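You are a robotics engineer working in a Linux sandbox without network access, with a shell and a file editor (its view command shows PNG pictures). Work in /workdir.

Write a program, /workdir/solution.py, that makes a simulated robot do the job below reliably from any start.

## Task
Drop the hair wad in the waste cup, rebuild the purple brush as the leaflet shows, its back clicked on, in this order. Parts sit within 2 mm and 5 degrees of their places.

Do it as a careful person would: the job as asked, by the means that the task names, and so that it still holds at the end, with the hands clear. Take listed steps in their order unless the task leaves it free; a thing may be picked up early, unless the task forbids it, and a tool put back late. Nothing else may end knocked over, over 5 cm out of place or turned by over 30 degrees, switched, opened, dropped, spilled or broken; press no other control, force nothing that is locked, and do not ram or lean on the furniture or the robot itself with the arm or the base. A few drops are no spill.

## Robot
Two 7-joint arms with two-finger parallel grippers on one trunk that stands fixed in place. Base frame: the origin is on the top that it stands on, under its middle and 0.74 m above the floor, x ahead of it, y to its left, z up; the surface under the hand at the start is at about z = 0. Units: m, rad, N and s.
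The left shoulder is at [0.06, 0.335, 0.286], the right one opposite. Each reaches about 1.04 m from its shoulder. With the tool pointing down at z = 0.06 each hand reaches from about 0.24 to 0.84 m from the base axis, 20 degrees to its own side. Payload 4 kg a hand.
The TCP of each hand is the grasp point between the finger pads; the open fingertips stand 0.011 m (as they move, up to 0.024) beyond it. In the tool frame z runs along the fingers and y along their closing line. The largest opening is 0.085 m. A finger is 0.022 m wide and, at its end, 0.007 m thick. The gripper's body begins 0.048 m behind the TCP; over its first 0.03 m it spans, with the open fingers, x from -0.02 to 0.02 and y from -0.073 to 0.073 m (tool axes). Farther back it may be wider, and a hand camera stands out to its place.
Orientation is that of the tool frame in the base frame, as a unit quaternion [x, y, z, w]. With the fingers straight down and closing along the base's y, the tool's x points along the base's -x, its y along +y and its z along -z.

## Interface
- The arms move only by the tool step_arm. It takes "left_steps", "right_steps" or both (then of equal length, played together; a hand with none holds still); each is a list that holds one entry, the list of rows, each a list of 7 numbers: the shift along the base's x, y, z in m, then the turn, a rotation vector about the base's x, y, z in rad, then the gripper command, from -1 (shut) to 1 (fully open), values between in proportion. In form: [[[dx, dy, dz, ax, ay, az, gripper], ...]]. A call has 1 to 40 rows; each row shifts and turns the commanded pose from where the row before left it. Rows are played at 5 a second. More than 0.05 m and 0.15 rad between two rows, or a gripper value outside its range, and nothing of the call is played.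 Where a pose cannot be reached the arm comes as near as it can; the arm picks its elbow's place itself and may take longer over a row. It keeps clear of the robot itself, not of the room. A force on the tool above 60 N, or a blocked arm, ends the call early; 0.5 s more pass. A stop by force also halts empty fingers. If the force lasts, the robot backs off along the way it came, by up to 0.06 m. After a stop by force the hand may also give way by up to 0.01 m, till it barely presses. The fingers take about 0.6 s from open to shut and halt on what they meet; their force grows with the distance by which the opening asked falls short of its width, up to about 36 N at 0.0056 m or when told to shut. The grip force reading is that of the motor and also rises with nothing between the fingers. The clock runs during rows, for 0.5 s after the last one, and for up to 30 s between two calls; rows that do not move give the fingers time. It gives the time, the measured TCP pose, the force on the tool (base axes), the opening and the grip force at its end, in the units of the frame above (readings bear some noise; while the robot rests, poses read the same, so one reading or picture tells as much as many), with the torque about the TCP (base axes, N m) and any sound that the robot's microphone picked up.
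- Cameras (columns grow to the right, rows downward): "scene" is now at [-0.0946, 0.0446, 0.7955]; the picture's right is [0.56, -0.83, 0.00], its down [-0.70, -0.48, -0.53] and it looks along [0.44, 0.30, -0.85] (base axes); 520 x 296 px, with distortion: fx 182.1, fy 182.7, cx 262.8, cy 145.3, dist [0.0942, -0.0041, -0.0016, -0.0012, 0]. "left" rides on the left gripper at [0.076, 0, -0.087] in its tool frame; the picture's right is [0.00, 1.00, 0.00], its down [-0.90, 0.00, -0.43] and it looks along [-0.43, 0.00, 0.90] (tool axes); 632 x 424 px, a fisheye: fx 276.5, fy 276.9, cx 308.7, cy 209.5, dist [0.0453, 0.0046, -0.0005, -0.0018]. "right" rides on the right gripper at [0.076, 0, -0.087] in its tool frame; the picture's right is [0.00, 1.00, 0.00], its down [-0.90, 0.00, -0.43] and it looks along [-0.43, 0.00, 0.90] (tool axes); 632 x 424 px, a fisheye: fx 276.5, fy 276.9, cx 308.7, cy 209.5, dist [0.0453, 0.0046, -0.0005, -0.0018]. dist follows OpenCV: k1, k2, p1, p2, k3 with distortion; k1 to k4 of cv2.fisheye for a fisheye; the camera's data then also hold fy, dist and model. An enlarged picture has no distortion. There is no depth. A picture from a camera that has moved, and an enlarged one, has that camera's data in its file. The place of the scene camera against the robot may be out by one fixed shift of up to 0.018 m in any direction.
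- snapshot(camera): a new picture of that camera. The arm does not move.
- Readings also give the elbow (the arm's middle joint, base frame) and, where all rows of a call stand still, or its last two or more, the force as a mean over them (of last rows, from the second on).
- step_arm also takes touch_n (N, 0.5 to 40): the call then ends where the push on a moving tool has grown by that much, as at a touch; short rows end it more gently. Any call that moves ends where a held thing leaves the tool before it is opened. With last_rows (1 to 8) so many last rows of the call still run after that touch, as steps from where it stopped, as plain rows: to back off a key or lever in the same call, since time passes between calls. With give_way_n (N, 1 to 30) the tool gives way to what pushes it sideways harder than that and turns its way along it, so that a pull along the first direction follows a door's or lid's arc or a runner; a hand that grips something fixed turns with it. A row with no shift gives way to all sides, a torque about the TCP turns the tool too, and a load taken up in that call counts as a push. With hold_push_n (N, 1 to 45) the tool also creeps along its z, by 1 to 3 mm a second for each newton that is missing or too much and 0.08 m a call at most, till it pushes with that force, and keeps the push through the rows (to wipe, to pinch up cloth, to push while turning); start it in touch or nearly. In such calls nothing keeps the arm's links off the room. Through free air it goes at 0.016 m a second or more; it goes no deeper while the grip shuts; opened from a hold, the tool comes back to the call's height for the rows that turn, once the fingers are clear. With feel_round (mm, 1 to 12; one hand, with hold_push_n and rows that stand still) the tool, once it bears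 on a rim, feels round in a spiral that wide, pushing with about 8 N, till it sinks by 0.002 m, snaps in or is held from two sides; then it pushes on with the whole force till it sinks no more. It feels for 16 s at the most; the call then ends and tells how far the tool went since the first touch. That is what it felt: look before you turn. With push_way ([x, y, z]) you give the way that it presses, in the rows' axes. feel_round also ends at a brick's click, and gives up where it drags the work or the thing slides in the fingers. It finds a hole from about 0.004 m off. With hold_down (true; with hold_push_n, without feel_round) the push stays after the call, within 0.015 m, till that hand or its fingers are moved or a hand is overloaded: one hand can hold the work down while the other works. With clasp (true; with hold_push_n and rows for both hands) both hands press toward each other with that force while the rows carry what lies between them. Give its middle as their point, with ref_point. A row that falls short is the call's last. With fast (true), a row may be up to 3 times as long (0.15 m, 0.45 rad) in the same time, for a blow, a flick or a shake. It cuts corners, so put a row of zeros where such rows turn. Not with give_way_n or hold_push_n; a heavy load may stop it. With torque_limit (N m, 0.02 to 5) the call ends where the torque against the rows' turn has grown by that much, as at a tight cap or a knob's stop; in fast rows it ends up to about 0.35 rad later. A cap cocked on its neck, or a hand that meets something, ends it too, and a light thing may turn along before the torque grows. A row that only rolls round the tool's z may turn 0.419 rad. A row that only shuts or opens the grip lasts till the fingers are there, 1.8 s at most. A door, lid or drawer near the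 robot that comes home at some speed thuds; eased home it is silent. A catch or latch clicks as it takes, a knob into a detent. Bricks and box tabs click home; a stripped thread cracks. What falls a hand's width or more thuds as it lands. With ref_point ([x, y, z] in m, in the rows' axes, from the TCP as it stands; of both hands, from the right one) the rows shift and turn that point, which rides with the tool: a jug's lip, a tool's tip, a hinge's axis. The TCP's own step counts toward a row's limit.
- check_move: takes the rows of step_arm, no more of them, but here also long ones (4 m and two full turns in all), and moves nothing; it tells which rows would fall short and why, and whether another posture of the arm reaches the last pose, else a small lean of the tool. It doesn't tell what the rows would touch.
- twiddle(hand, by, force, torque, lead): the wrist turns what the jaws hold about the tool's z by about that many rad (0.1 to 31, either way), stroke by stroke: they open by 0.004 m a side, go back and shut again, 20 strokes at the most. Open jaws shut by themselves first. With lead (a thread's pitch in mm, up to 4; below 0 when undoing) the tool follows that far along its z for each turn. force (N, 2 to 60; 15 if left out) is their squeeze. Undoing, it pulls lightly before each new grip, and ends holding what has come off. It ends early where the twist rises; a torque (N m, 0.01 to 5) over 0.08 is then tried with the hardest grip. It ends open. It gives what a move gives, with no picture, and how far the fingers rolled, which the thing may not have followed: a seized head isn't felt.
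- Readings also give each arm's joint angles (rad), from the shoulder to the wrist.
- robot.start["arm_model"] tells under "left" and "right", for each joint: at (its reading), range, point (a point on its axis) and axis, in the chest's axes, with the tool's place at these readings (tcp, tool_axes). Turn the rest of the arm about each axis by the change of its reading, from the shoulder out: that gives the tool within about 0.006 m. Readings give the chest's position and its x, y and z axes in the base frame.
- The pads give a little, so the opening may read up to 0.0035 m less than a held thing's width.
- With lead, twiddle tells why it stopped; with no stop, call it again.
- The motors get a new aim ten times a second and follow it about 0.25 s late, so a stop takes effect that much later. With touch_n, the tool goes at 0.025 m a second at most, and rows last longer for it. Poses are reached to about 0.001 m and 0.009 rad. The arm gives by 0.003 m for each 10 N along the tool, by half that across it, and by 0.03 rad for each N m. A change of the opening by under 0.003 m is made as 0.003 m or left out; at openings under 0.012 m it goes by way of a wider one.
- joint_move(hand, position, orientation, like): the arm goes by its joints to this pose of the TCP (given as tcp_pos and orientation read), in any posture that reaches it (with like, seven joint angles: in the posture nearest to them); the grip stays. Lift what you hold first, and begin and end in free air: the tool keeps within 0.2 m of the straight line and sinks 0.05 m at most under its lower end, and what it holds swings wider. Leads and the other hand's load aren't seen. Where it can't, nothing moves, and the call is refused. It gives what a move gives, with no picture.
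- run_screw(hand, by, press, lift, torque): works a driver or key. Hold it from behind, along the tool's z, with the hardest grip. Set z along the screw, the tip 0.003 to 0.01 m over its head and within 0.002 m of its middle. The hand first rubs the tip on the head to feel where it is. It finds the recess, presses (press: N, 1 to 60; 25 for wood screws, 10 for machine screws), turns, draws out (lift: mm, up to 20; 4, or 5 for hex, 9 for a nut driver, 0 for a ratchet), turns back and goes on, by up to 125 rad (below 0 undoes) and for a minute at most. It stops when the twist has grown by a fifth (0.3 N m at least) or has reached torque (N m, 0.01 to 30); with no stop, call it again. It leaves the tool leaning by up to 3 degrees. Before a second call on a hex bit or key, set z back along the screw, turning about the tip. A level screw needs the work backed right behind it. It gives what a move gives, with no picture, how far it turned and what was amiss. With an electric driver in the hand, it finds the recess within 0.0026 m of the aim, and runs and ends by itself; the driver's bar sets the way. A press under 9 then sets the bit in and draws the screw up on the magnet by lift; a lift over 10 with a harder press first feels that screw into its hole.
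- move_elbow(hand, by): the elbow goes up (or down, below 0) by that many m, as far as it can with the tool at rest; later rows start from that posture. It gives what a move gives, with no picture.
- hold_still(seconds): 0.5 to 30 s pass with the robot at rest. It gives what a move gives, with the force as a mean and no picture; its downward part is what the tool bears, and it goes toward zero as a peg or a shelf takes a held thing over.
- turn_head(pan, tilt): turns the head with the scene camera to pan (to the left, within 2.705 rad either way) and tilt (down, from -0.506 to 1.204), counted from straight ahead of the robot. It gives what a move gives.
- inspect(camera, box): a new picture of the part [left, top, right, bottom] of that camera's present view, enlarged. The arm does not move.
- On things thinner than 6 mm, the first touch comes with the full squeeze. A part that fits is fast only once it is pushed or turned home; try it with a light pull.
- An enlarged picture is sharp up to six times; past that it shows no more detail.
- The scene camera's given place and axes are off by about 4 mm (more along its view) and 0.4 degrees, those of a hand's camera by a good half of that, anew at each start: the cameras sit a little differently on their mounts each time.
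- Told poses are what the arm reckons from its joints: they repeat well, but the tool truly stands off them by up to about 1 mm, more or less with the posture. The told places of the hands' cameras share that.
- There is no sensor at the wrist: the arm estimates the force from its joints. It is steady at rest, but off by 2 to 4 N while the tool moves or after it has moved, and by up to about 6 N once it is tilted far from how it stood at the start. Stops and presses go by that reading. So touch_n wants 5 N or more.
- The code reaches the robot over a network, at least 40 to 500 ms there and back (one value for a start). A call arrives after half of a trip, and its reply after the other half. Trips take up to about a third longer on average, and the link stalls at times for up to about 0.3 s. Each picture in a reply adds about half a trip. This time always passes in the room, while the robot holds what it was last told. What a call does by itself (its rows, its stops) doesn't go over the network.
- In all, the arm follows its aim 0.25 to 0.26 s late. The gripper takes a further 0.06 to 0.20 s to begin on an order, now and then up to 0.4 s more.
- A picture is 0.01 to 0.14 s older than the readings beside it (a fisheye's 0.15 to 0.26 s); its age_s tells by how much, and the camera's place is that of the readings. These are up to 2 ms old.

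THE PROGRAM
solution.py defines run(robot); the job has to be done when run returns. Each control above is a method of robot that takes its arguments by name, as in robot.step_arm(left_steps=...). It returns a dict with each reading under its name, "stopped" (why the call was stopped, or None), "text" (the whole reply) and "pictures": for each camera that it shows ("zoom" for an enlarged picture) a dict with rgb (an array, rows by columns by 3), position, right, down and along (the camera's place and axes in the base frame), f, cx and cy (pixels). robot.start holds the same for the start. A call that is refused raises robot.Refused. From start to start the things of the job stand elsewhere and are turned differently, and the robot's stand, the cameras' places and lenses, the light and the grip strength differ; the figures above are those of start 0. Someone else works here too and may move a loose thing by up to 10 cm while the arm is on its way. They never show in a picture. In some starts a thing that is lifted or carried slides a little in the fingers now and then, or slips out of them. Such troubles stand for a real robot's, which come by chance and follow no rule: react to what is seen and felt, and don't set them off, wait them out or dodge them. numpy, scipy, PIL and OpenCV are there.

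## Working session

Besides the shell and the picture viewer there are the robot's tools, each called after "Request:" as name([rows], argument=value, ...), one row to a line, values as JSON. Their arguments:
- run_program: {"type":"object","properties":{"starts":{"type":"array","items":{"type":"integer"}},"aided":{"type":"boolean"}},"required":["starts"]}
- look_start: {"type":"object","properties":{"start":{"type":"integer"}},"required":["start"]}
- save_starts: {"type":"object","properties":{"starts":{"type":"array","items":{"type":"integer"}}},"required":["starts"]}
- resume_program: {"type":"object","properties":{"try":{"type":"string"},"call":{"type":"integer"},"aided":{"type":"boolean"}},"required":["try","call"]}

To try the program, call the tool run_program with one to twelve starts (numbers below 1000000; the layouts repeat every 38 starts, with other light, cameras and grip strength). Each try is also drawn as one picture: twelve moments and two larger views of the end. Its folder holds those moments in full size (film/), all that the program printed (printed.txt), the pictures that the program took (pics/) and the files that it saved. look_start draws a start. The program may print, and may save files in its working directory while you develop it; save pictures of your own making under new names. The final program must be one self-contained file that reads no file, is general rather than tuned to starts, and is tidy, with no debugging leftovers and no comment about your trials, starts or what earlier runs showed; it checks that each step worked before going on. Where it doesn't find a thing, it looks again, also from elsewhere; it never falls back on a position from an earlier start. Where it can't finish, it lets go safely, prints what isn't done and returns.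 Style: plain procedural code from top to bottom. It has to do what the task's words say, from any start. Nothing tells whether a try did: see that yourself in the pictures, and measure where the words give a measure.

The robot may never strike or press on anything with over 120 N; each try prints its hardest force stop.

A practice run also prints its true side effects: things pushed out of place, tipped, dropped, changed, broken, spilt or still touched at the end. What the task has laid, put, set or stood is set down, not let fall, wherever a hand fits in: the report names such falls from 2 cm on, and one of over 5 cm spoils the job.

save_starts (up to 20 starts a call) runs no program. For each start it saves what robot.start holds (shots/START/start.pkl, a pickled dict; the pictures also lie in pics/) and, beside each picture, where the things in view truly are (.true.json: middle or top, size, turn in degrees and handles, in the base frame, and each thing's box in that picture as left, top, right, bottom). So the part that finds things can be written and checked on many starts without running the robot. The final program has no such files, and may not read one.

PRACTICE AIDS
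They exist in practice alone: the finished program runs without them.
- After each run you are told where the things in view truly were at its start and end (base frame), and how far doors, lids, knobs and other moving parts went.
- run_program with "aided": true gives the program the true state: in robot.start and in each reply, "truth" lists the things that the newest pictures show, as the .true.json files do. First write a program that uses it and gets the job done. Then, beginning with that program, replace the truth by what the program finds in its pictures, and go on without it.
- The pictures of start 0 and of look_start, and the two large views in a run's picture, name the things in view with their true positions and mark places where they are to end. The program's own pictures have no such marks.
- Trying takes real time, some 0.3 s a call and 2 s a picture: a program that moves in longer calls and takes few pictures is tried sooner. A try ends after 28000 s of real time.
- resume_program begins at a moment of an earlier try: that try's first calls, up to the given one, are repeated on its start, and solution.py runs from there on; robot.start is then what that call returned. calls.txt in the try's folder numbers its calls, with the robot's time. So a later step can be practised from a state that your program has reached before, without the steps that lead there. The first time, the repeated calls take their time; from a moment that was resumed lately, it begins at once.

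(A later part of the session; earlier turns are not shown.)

```bash
cd /workdir && ls -la src && wc -l src/*.py && cat tools/build.sh && cat src/a_base.py
```

```text
total 136
drwxr-xr-x  2 agent agent  4096 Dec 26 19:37 .
drwxr-xr-x 12 agent agent  4096 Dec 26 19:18 ..
-rw-r--r--  1 agent agent  8578 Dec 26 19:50 a_base.py
-rw-r--r--  1 agent agent  4639 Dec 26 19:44 b2_comb.py
-rw-r--r--  1 agent agent 14951 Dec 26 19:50 b_see.py
-rw-r--r--  1 agent agent 13121 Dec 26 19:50 c_plan.py
-rw-r--r--  1 agent agent  3957 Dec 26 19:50 d_wad.py
-rw-r--r--  1 agent agent  3784 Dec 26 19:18 dev.py
-rw-r--r--  1 agent agent  7096 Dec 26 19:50 e_parts.py
-rw-r--r--  1 agent agent  7659 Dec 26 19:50 f_rows.py
-rw-r--r--  1 agent agent  1377 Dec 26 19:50 g_main.py
-rw-r--r--  1 agent agent   616 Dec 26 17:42 x1.py
-rw-r--r--  1 agent agent  1037 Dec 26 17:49 x2.py
-rw-r--r--  1 agent agent  1195 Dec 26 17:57 x3.py
-rw-r--r--  1 agent agent  1536 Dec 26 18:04 x4.py
-rw-r--r--  1 agent agent   616 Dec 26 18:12 x5.py
-rw-r--r--  1 agent agent   212 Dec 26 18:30 x6.py
-rw-r--r--  1 agent agent   366 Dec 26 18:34 x7.py
-rw-r--r--  1 agent agent  2059 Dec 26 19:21 x8.py
-rw-r--r--  1 agent agent   518 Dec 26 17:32 x_survey.py
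-rw-r--r--  1 agent agent   991 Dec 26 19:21 xdrop.py
-rw-r--r--  1 agent agent   861 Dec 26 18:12 xlib.py
-rw-r--r--  1 agent agent   733 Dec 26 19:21 xmain.py
  224 src/a_base.py
   73 src/b2_comb.py
  284 src/b_see.py
  289 src/c_plan.py
   91 src/d_wad.py
   67 src/dev.py
  155 src/e_parts.py
  152 src/f_rows.py
   40 src/g_main.py
   18 src/x1.py
   19 src/x2.py
   21 src/x3.py
   24 src/x4.py
   15 src/x5.py
    6 src/x6.py
    7 src/x7.py
   33 src/x8.py
   11 src/x_survey.py
   14 src/xdrop.py
   15 src/xlib.py
   26 src/xmain.py
 1584 total
#!/bin/bash
# usage: build.sh last-file... ; always starts with the base files
cd /workdir/src; cat a_base.py b_see.py b2_comb.py c_plan.py d_wad.py e_parts.py f_rows.py "$@" > ../solution.py; python3 -m py_compile ../solution.py; python3 ../tools/names.py
"""Drop the hair wad in the waste cup, then rebuild the purple brush: cushion, ten pin rows, back.

A pose is a pair (position, rotation matrix) in the base frame. A thing's own x runs along its
length and its z is up. Lengths are in m; angles are in degrees where they are written as numbers.
"""
from collections import namedtuple
from itertools import product

import cv2
import numpy as np
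from scipy.ndimage import gaussian_filter, gaussian_filter1d, map_coordinates
from scipy.optimize import least_squares
from scipy.spatial.transform import Rotation

UP = np.array([0.0, 0.0, 1.0])
DOWN = np.diag([-1.0, 1.0, -1.0])
SHOULDER = {"left": np.array([0.06, 0.33, 0.286]), "right": np.array([0.06, -0.33, 0.286])}
WRIST = 0.3095                                  # from the wrist's centre to the TCP
NEAREST, FARTHEST = 0.252, 0.72                 # the wrist's reach from its shoulder
CAMERA = np.array([0.076, 0.0, -0.087])         # a hand camera's place in the tool frame

BOARD_TOP = 0.012
HALF = {"cushion": (0.0455, 0.026, 0.008), "back": (0.049, 0.029, 0.007), "row": (0.041, 0.002, 0.0155),
        "brush": (0.112, 0.022, 0.017), "wad": (0.041, 0.024, 0.011), "cup": (0.052, 0.052, 0.055)}
# Per thing: how high over its support it is looked for, and the least score that counts as seen.
LOOKS = {"frame": (0.028, 0.5), "cushion": (0.011, 0.4), "back": (0.008, 0.55),
         "brush": (0.014, 0.42), "wad": (0.012, 0.4), "cup": (0.055, 0.4)}
NECK, WAD_ON_BRUSH = np.array([-0.012, 0.0, 0.0]), np.array([0.073, 0.0, 0.025])    # in the brush's frame
GRIPS = {"cushion": (0.04, 0.056), "back": (0.05, 0.062), "row": (0.002, 0.0055), "brush": (0.009, 0.031),
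         "wad": (0.03, 0.058)}                  # the widths that show a thing to be held
LEAN = 12                                       # the left hand's lean over the frame, to keep its wrist in reach
REST = {"left": np.array([0.34, 0.6, 0.25]), "right": np.array([0.32, -0.36, 0.25])}

# A way to grip a thing: what speaks against it, the hand, its pose and opening on the way down, the
# widths that show a hold, and by how much the fingertips may be stopped short by what lies below.
Grasp = namedtuple("Grasp", "cost hand tool opening widths slack", defaults=[0.0])

SEEN = {}                                       # each thing's pose as last seen
STOCK = set(range(10))                          # the holders whose rows have not been touched
NOW = {}                                        # the newest readings
SOUNDS = []                                     # what the microphone has picked up
HELD = {}                                       # for a hand that holds something, its grasp
MISSED = []                                     # the tool poses of grasps that failed
TRAIL = np.zeros(3)                             # where a held thing last was
OPENING = {"left": 0.085, "right": 0.085}       # the openings last asked for
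MOUNT = np.zeros(6)                             # the left camera's shift and turn on its mount


class Setback(Exception):
    """A step went wrong, and may be tried again."""


# ---------------------------------------------------------------- poses

def turn(vector):
    return Rotation.from_rotvec(vector).as_matrix()


def turn_between(a, b):
    return Rotation.from_matrix(b @ a.T).as_rotvec()


def yawed(degrees):
    return turn(UP * np.radians(degrees))


def yaw_of(R):
    return np.degrees(np.arctan2(R[1, 0], R[0, 0]))


def tilt_of(R):
    return np.degrees(np.arccos(np.clip(R[2, 2], -1, 1)))


def leaning(degrees):
    """The tool over a thing, closing across it, with the camera and the wrist toward its +x."""
    return yawed(180) @ turn([0, -np.radians(degrees), 0]) @ DOWN


def at(pose, points):
    """Points of a pose's own frame in the base frame."""
    return np.asarray(points, float) @ pose[1].T + pose[0]


def within(pose, points):
    """Points of the base frame in a pose's own frame."""
    return (np.asarray(points, float) - pose[0]) @ pose[1]


def shifted(pose, by):
    return pose[0] + by, pose[1]


def nudged(pose, change):
    """A pose shifted and turned in its own axes by six numbers."""
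    return at(pose, change[:3]), pose[1] @ turn(change[3:])


def reversed_(pose):
    return pose[0], pose[1] @ yawed(180)


def backed(tool, distance):
    """A tool pose drawn back along the fingers."""
    return at(tool, [0, 0, -distance]), tool[1]


def relative(tool, pose):
    return within(tool, pose[0]), tool[1].T @ pose[1]


def carrying(held, pose):
    """The tool's pose that brings a thing, held at a pose in the tool frame, to a pose."""
    R = pose[1] @ held[1].T
    return pose[0] - R @ held[0], R


def unit(vector):
    return vector / np.linalg.norm(vector)


# ---------------------------------------------------------------- arms

def tcp(hand):
    return np.array(NOW[hand + "_tcp_pos"], float), Rotation.from_quat(NOW[hand + "_orientation"]).as_matrix()


def wrist(hand, pose):
    return at(pose, [0, 0, -WRIST]) - SHOULDER[hand]


def reach(hand, pose):
    return np.linalg.norm(wrist(hand, pose))


def bearing(hand, pose):
    return np.arctan2(*wrist(hand, pose)[1::-1])


def roll_and_lean(hand, pose):
    """The tool's turn about the vertical, wound as the last joint's range allows, and its lean."""
    axis = np.cross(-UP, pose[1][:, 2])
    sine = np.linalg.norm(axis)
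    lean = axis * np.arctan2(sine, -pose[1][2, 2]) / max(sine, 1e-9)
    roll = np.radians(yaw_of(turn(-lean) @ pose[1] @ DOWN)) - bearing(hand, pose)
    return roll % (2 * np.pi) - 2 * np.pi + bearing(hand, pose), lean


def reachable(hand, pose):
    unwound = np.degrees(bearing(hand, pose) - roll_and_lean(hand, pose)[0])
    return NEAREST < reach(hand, pose) < FARTHEST and 15 < unwound < 345


def rows_along(poses):
    return [np.r_[b[0] - a[0], turn_between(a[1], b[1])] for a, b in zip(poses, poses[1:])]


def poses_between(hand, start, end, step):
    """Poses a row apart along a straight line, arched where the wrist would come too near its shoulder."""
    (roll0, lean0), (roll1, lean1) = roll_and_lean(hand, start), roll_and_lean(hand, end)
    nearest = min(NEAREST + 0.004, reach(hand, start), reach(hand, end))
    swing = abs(roll1 - roll0) + np.linalg.norm(lean1 - lean0)
    count = int(max(np.linalg.norm(end[0] - start[0]) / step, swing / 0.14)) + 1
    while True:
        poses = []
        for t in np.arange(1, count) / count:
            R = turn(lean0 + t * (lean1 - lean0)) @ turn(UP * (roll0 + t * (roll1 - roll0))) @ DOWN
            pose = start[0] + t * (end[0] - start[0]), R
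            while reach(hand, pose) < nearest - 0.001:
                pose = shifted(pose, 0.002 * UP)
            poses.append(pose)
        if np.all(np.linalg.norm(np.reshape(rows_along([start, *poses, end]), (-1, 2, 3)), axis=2) < [0.049, 0.148]):
            return poses + [end]
        count += 1


def path(hand, stops, step):
    poses = [tcp(hand)]
    for stop in stops:
        poses += poses_between(hand, poses[-1], stop, step)
    return poses


def steps(hand, rows):
    command = float(np.clip(2 * OPENING[hand] / 0.085 - 1, -1, 1))
    return {hand + "_steps": [[[float(v) for v in row] + [command] for row in rows]]}


def play(robot, hand, rows, **options):
    """Play rows; tell whether all of them ran."""
    for first in range(0, len(rows), 40):
        reply = robot.step_arm(**steps(hand, rows[first:first + 40]), **options)
        NOW.update(reply)
        SOUNDS.append(str(reply.get("heard")))
        if hand in HELD:
            TRAIL[:] = tcp(hand)[0]
        if NOW["stopped"]:
            return False
    return True


def go(robot, hand, *stops, step=0.04, **options):
    return play(robot, hand, rows_along(path(hand, stops, step)), **options)


def grip(robot, hand, opening):
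    OPENING[hand] = opening
    play(robot, hand, [np.zeros(6)])
    return NOW[hand + "_gripper_width"]


def unfold(robot, hand, pose):
    """Come down from the wall shelf, then go to a pose in the plain, elbow-up posture."""
    down = (pose[0] - tcp(hand)[0]) * [1, 0, 1]
    play(robot, hand, [np.r_[down / 8, 0, 0, 0]] * 8)
    side = -1 if hand == "left" else 1
    spin = np.pi - bearing(hand, pose) + roll_and_lean(hand, pose)[0]
    posture = [side * bearing(hand, pose), 0.2, 0.0, 1.7, 0.0, 1.25, side * spin]
    NOW.update(robot.joint_move(hand=hand, position=pose[0].tolist(), like=[float(q) for q in posture],
                                orientation=Rotation.from_matrix(pose[1]).as_quat().tolist()))
    if NOW["stopped"]:
        raise Setback(NOW["stopped"])
```

```bash
cd /workdir && cat src/b_see.py
```

```text
# ---------------------------------------------------------------- pictures

def camera_pose(picture):
    axes = np.c_[picture["right"], picture["down"], picture["along"]]
    return nudged((np.array(picture["position"]), axes), picture.get("mount", MOUNT[picture["hand"]]))


def project(picture, points):
    x, y, z = np.moveaxis(within(camera_pose(picture), points), -1, 0)
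    if picture.get("model") != "fisheye":
        return np.stack([picture["cx"] + picture["f"] * x / z, picture["cy"] + picture["f"] * y / z], -1)
    radius = np.hypot(x, y) + 1e-12
    angle = np.arctan2(radius, z)
    scale = angle * np.polyval(np.r_[picture["dist"][::-1], 1], angle ** 2) / radius
    return np.stack([picture["cx"] + picture["f"] * x * scale, picture["cy"] + picture["fy"] * y * scale], -1)


def colours(picture, pixels):
    """The colours at a two-dimensional array of pixel places."""
    return cv2.remap(picture["rgb"].astype(np.float32), pixels.astype(np.float32), None, cv2.INTER_LINEAR,
                     borderMode=cv2.BORDER_REPLICATE)


def in_view(picture, pixels):
    height, width = picture["rgb"].shape[:2]
    u, v = pixels[..., 0], pixels[..., 1]
    inside = (u > 2) & (v > 2) & (u < width - 3) & (v < height - 3)
    if picture.get("model") == "fisheye":
        inside &= np.hypot(u - picture["cx"], v - picture["cy"]) < 1.13 * picture["f"]
    return inside


def look(robot, hand):
    play(robot, hand, [np.zeros(6)])
    return dict(robot.snapshot(camera=hand)["pictures"][hand], hand=hand, tool=tcp(hand))


def look_closely(robot, hand, points):
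    """An enlarged picture round these points."""
    play(robot, hand, [np.zeros(6)])
    first = robot.start["pictures"][hand]
    then = np.array(robot.start[hand + "_tcp_pos"]), Rotation.from_quat(robot.start[hand + "_orientation"]).as_matrix()
    pixels = project(dict(first, hand=hand), at(then, within(tcp(hand), points)))
    size = np.array(first["rgb"].shape[1::-1])
    half = np.clip(np.ptp(pixels, axis=0).max() / 2 + 14, 53, size[1] / 2 - 1)
    middle = np.clip((pixels.min(0) + pixels.max(0)) / 2, half, size - half)
    box = [int(v) for v in np.r_[middle - half, middle + half]]
    return dict(robot.inspect(camera=hand, box=box)["pictures"]["zoom"], hand=hand, tool=tcp(hand))


# ---------------------------------------------------------------- finding things

def ramp(value, low, high):
    return np.clip((value - low) / (high - low), 0, 1).astype(np.float32)


def tint_map(picture, tint):
    """How much each pixel of a whole picture has a tint, from 0 to 1."""
    maps = picture.setdefault("maps", {})
    if not maps:
        red, green, blue = np.moveaxis(np.log(cv2.GaussianBlur(picture["rgb"].astype(np.float32), (0, 0), 0.7) + 4), -1, 0)
        red, blue = red - green, blue - green
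        light = green - cv2.medianBlur((40 * green).astype(np.uint8), 151) / 40
        grain = cv2.blur(np.abs(green - cv2.medianBlur(green, 5)), (7, 7))
        maps["red"] = ramp(red, 0.25, 0.45)
        maps["purple"] = ramp(np.minimum(red + blue, blue), -0.07, 0.13)
        maps["blue"] = ramp(blue - red, 0.1, 0.3)
        maps["yellow"] = ramp(blue, -0.2, -0.55) * ramp(blue, -0.85, -0.7) * ramp(light, -0.5, -0.1)
        maps["white"] = ramp(blue, -0.35, -0.05) * ramp(blue, 0.25, 0.15) * ramp(light, -0.5, 0.1)
        maps["hair"] = (ramp(light, -0.3, -0.7) * ramp(grain, 0.012, 0.03) * ramp(red - blue, 0.15, 0.3)
                        * ramp(red - blue, 1.0, 0.8))
        maps["litter"] = np.maximum.reduce([maps["red"], ramp(blue, 0.05, 0.15), ramp(blue, -0.5, -0.6), maps["hair"]])
    return maps[tint]


def slab(x, y, half_length, half_width, middle=0.0):
    return (np.abs(x - middle) <= half_length) & (np.abs(y) <= half_width)


def pattern(name, x, y):
    """Where a thing shows which tint, seen from above: (tint, area with it, area without it)."""
    if name == "brush":
        shaft = slab(x, y, 0.04, 0.011, -0.07) | slab(x, y, 0.007, 0.011, 0.012)
        band = slab(x, y, 0.015, 0.009, -0.012)
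        return [("yellow", shaft, slab(x, y, 0.07, 0.022, -0.05)), ("white", band, slab(x, y, 0.04, 0.018, -0.02))]
    if name == "cup":
        return [("blue", np.hypot(x, y) < 0.052, np.hypot(x, y) < 0.066)]
    if name == "frame":
        rim = slab(x, y, 0.049, 0.029) & ~slab(x, y, 0.043, 0.023)
        return [("purple", rim, slab(x, y, 0.056, 0.036)),
                ("purple", slab(x, y, 0.035, 0.011, -0.14), slab(x, y, 0.035, 0.025, -0.14))]
    tint, (length, width) = {"cushion": ("red", (0.0455, 0.026)), "back": ("purple", (0.049, 0.029)),
                             "wad": ("hair", (0.041, 0.024))}[name]
    return [(tint, slab(x, y, length, width), slab(x, y, length + 0.01, width + 0.01))]


def match(picture, name, centre, span, yaws, step):
    """The best level pose for a thing's pattern within a span round a centre, and its score."""
    size = int({"brush": 0.125, "frame": 0.18}.get(name, 0.07) / step)
    count = int(span / step) + size
    x, y = np.mgrid[-count:count + 1, -count:count + 1] * step
    pixels = project(picture, centre + np.stack([x, y, 0 * x], -1)).astype(np.float32)
    seen = in_view(picture, pixels)
    near = slice(count - size, count + size + 1)
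    views = {tint: seen * cv2.remap(tint_map(picture, tint), pixels, None, cv2.INTER_LINEAR)
             for tint, _, _ in pattern(name, 0.0, 0.0)}
    best = -1.0, None
    for yaw in yaws:
        cos, sin = np.cos(np.radians(yaw)), np.sin(np.radians(yaw))
        parts = pattern(name, (cos * x + sin * y)[near, near], (cos * y - sin * x)[near, near])
        scores = 1.0
        for tint, inner, outer in parts:
            kernel = inner / inner.sum() - (outer & ~inner) / (outer & ~inner).sum()
            contrast = cv2.matchTemplate(views[tint], kernel.astype(np.float32), cv2.TM_CCORR)
            scores = scores * np.maximum(contrast, 0) ** (1 / len(parts))
        i, j = np.unravel_index(np.argmax(scores), scores.shape)
        if scores[i, j] > best[0]:
            best = scores[i, j], (centre + [x[i + size, 0], y[0, j + size], 0], yawed(yaw))
    return best


def search(picture, name, near, span):
    """The level pose of a thing that lies within a span of a point, or None where it is not seen."""
    height, least = LOOKS[name]
    turns = {"cup": 1, "brush": 360, "frame": 360}.get(name, 180)
    _, (place, R) = match(picture, name, np.r_[near[:2], floor(near) + height], span, range(0, turns, 5), 0.003)
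    if np.abs(place - near)[:2].max() > span - 0.004:
        return None
    ray = place - camera_pose(picture)[0]
    place = place + ray / ray[2] * (floor(place) + height - place[2])
    yaws = [0] if name == "cup" else yaw_of(R) + np.arange(-5, 5.1)
    score, pose = match(picture, name, place, 0.008, yaws, 0.001)
    return pose if score > least else None


# ---------------------------------------------------------------- measuring by edges

def outline(rings, eye, sides=(0, 1, 2, 3), hole=False):
    """Points on the silhouette of a stack of rectangles (half length, half width, height), seen from
    an eye in their own frame, each with its edge's direction and the way out of the material."""
    rings = np.array(rings)
    edges = []
    for side in sides:
        axis, sign = side % 2, 1 if side < 2 else -1
        slope = (rings[:, axis] - sign * eye[axis]) / (eye[2] - rings[:, 2])
        ring = rings[np.argmin(slope) if hole else np.argmax(slope)]
        out, along = sign * np.eye(3)[axis], np.eye(3)[1 - axis]
        for t in np.linspace(-1, 1, 24 if axis else 14) * (rings[:, 1 - axis].min() - 0.005):
            edges.append([out * ring[axis] + along * t + UP * ring[2], along, -out if hole else out])
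    return edges


def edges_of(name, eye, opening):
    """A thing's edges; the cushion is no wider than the opening of the fingers that squash it."""
    if name == "frame":
        edges = (outline([(0.049, 0.0292, 0.0)], eye, sides=(1, 3))
                 + outline([(0.0428, 0.024, 0.0), (0.0428, 0.024, -0.006)], eye, hole=True))
    elif name == "cushion":
        rings = np.array([(0.0457, 0.026, 0.008), (0.0457, 0.026, 0.0), (0.041, 0.0198, -0.008)])
        edges = outline(rings * [1, min(1.0, opening / 0.052), 1], eye)
    else:
        edges = outline([(0.0465, 0.0268, 0.007), (0.0478, 0.028, 0.0062), (0.0485, 0.0287, 0.004),
                         (0.049, 0.0287, -0.007)], eye)
    return np.moveaxis(np.array(edges), 1, 0)


def edge_tint(name, rgb):
    red, green, blue = np.moveaxis(rgb, -1, 0)
    if name == "cushion":
        return (red - np.maximum(green, blue)) / (red + green + 20)
    return (blue - green) / (blue + green + 20)


def trace(picture, name, pose, edges, span):
    """For each edge point the pixel, within a span across the edge, where the thing's tint ends;
    with the picture's way across the edge there, and whether the edge is clear."""
    points, along, out = edges
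    pixels = project(picture, at(pose, points))
    tangent = project(picture, at(pose, points + 0.001 * along)) - pixels
    tangent /= np.linalg.norm(tangent, axis=1)[:, None]
    normal = tangent[:, ::-1] * [-1, 1]
    normal *= np.sign(np.sum(normal * (project(picture, at(pose, points + 0.001 * out)) - pixels), 1))[:, None]
    pitch = max(0.5, span * picture["f"] / np.linalg.norm(pose[0] - picture["position"]) / 14)
    offsets = np.arange(-26, 27) * pitch
    line = pixels[:, None] + offsets[:, None] * normal[:, None]
    profile = np.mean([colours(picture, line + k * tangent[:, None]) for k in (-3, -1.5, 0, 1.5, 3)], 0)
    tint = gaussian_filter1d(edge_tint(name, profile), 2, axis=1)
    drop = tint[:, 6:-18] - tint[:, 18:-6]
    index = np.argmax(drop, 1) + 12
    window = np.take_along_axis(profile, (index[:, None] + np.arange(-10, 11))[..., None], 1) ** 2.2
    outside = window[:, -3:].mean(1, keepdims=True)
    contrast = window[:, :3].mean(1, keepdims=True) - outside
    share = np.clip(np.sum((window - outside) * contrast, 2) / (np.sum(contrast ** 2, 2) + 1e-9), 0, 1)
    found = pixels + (offsets[index] + (share.sum(1) - 10.5) * pitch)[:, None] * normal
    return found, normal, (drop.max(1) > 0.05) & in_view(picture, found)


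def softened(misfits, span):
    """Misfits in units of their doubt, the large ones toned down. A whole edge is good to about 0.2 mm."""
    return misfits / (1 + (6 * misfits / span) ** 2) ** 0.25 / 0.001


def fit(pictures, name, guess, doubt, spans=(0.008, 0.004, 0.002, 0.001), mount_doubt=1e-6):
    """Fit a thing's pose, and the camera's place on its mount, to the thing's edges in pictures.
    The doubts are how far the guesses may be out. Gives the pose, the mount and the share of edge that fits."""
    start = np.r_[np.zeros(6), MOUNT[pictures[0]["hand"]]]
    doubts = np.r_[doubt, np.ones(6) * mount_doubt]
    state = start
    for span in spans:
        pose, traced = nudged(guess, state[:6]), []
        for picture in pictures:
            picture = dict(picture, mount=state[6:])
            edges = edges_of(name, within(pose, camera_pose(picture)[0]), picture.get("squeezed", 0.085))
            scale = np.linalg.norm(pose[0] - picture["position"]) / picture["f"]
            traced.append((picture, edges[0], scale) + trace(picture, name, pose, edges, span))

        def misfits(values):
            moved = nudged(guess, values[:6])
            return np.concatenate([
                scale * np.sum((project(dict(seen, mount=values[6:]), at(moved, points)) - found) * normal, 1)[clear]
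                for seen, points, scale, found, normal, clear in traced])

        state = least_squares(lambda values: np.r_[softened(misfits(values), span), (values - start) / doubts],
                              state, x_scale=np.minimum(doubts, 0.001)).x
    share = np.sum(np.abs(misfits(state)) < 0.0006) / sum(len(item[1]) for item in traced)
    return nudged(guess, state[:6]), state[6:], share


# ---------------------------------------------------------------- seeing pin rows

def greyness(rgb):
    """How much colours are of the rows' neutral grey, from 0 to 1."""
    red, green, blue = np.moveaxis(rgb, -1, 0)
    return ramp((np.abs(red - green) + np.abs(blue - green)) / (green + 10), 0.45, 0.15) * ramp(green, 25, 60)


def sampled(picture, pose, x, y):
    """The colours on a grid level with the top of a row at this pose."""
    x, y = np.meshgrid(x, y, indexing="ij")
    return colours(picture, project(picture, at(pose, np.stack([x, y, 0 * x + 0.0155], -1))))


def spine_at(picture, pose):
    """The pose of a row that stands within 2 mm to either side of a pose, or None."""
    across = np.arange(-58, 59) * 0.0001
    profile = np.log(sampled(picture, pose, np.linspace(-0.036, 0.03, 23), across).min(-1) + 8).mean(0)
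    left, middle, right = [np.correlate(profile, np.repeat(weights, 11) / 11 / sum(weights)) for weights in (
        [1, 1, 0, 0, 0, 0, 0], [0, 0, 1, 1, 1, 0, 0], [0, 0, 0, 0, 0, 1, 1])]
    best = np.argmax(2 * middle - left - right)
    if middle[best] - max(left[best], right[best]) < 0.15:
        return None
    return shifted(pose, pose[1][:, 1] * across[best + 38])


def bar_end(picture, point, half, way):
    """The pixel, near a point, where a grey bar of this half width ends, going up (-1) or down (1) the
    picture; and how clear that end is. A pin, being thin, may also lean to either side."""
    along, across = np.mgrid[-130:131, -50:51] * 0.0001
    scale = picture["f"] / within(camera_pose(picture), point)[2]
    pixels = project(picture, point) + scale * np.stack([across, way * along], -1)
    x, y = along[110:-110, 22:-22], np.abs(across[110:-110, 22:-22])
    grey = greyness(colours(picture, pixels))
    before, beyond, beside = [cv2.matchTemplate(grey, (area / area.sum()).astype(np.float32), cv2.TM_CCORR) for area in (
        (y < half) & (x < 0), (y < half) & (x > 0), (np.abs(y - half - 0.0005) < 0.0003) & (x < 0))]
    scores = before - np.maximum(beyond, beside) if half < 0.001 else before * (before - beyond) * (np.arange(45) == 22)
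    i, j = np.unravel_index(np.argmax(scores), scores.shape)
    return pixels[i + 20, j + 28], scores[i, j]


def fit_ends(picture, guess):
    """The pose of a row in the fingers, from its nearest pin's tip and the two ends of its spine."""
    points = np.array([[0.0375, 0.0, -0.0308], [0.041, 0.0, -0.003], [-0.041, 0.0, 0.0]])
    top = shifted(guess, 0.0155 * guess[1][:, 2])
    found, scores = zip(*[bar_end(picture, point, *bar) for point, bar in zip(
        at(top, points), [(0.0006, -1), (0.0018, -1), (0.0012, 1)])])
    doubts = np.array([0.003, 0.0003, 0.003, 0.05, 0.06, 0.001])
    blur = 0.001 * picture["f"]
    change = least_squares(lambda change: np.r_[
        (project(picture, at(nudged(top, change), points)) - found).ravel() / blur, change / doubts],
        np.zeros(6), x_scale=doubts).x
    top = nudged(top, change)
    return shifted(top, -0.0155 * top[1][:, 2]), np.array(scores)
```

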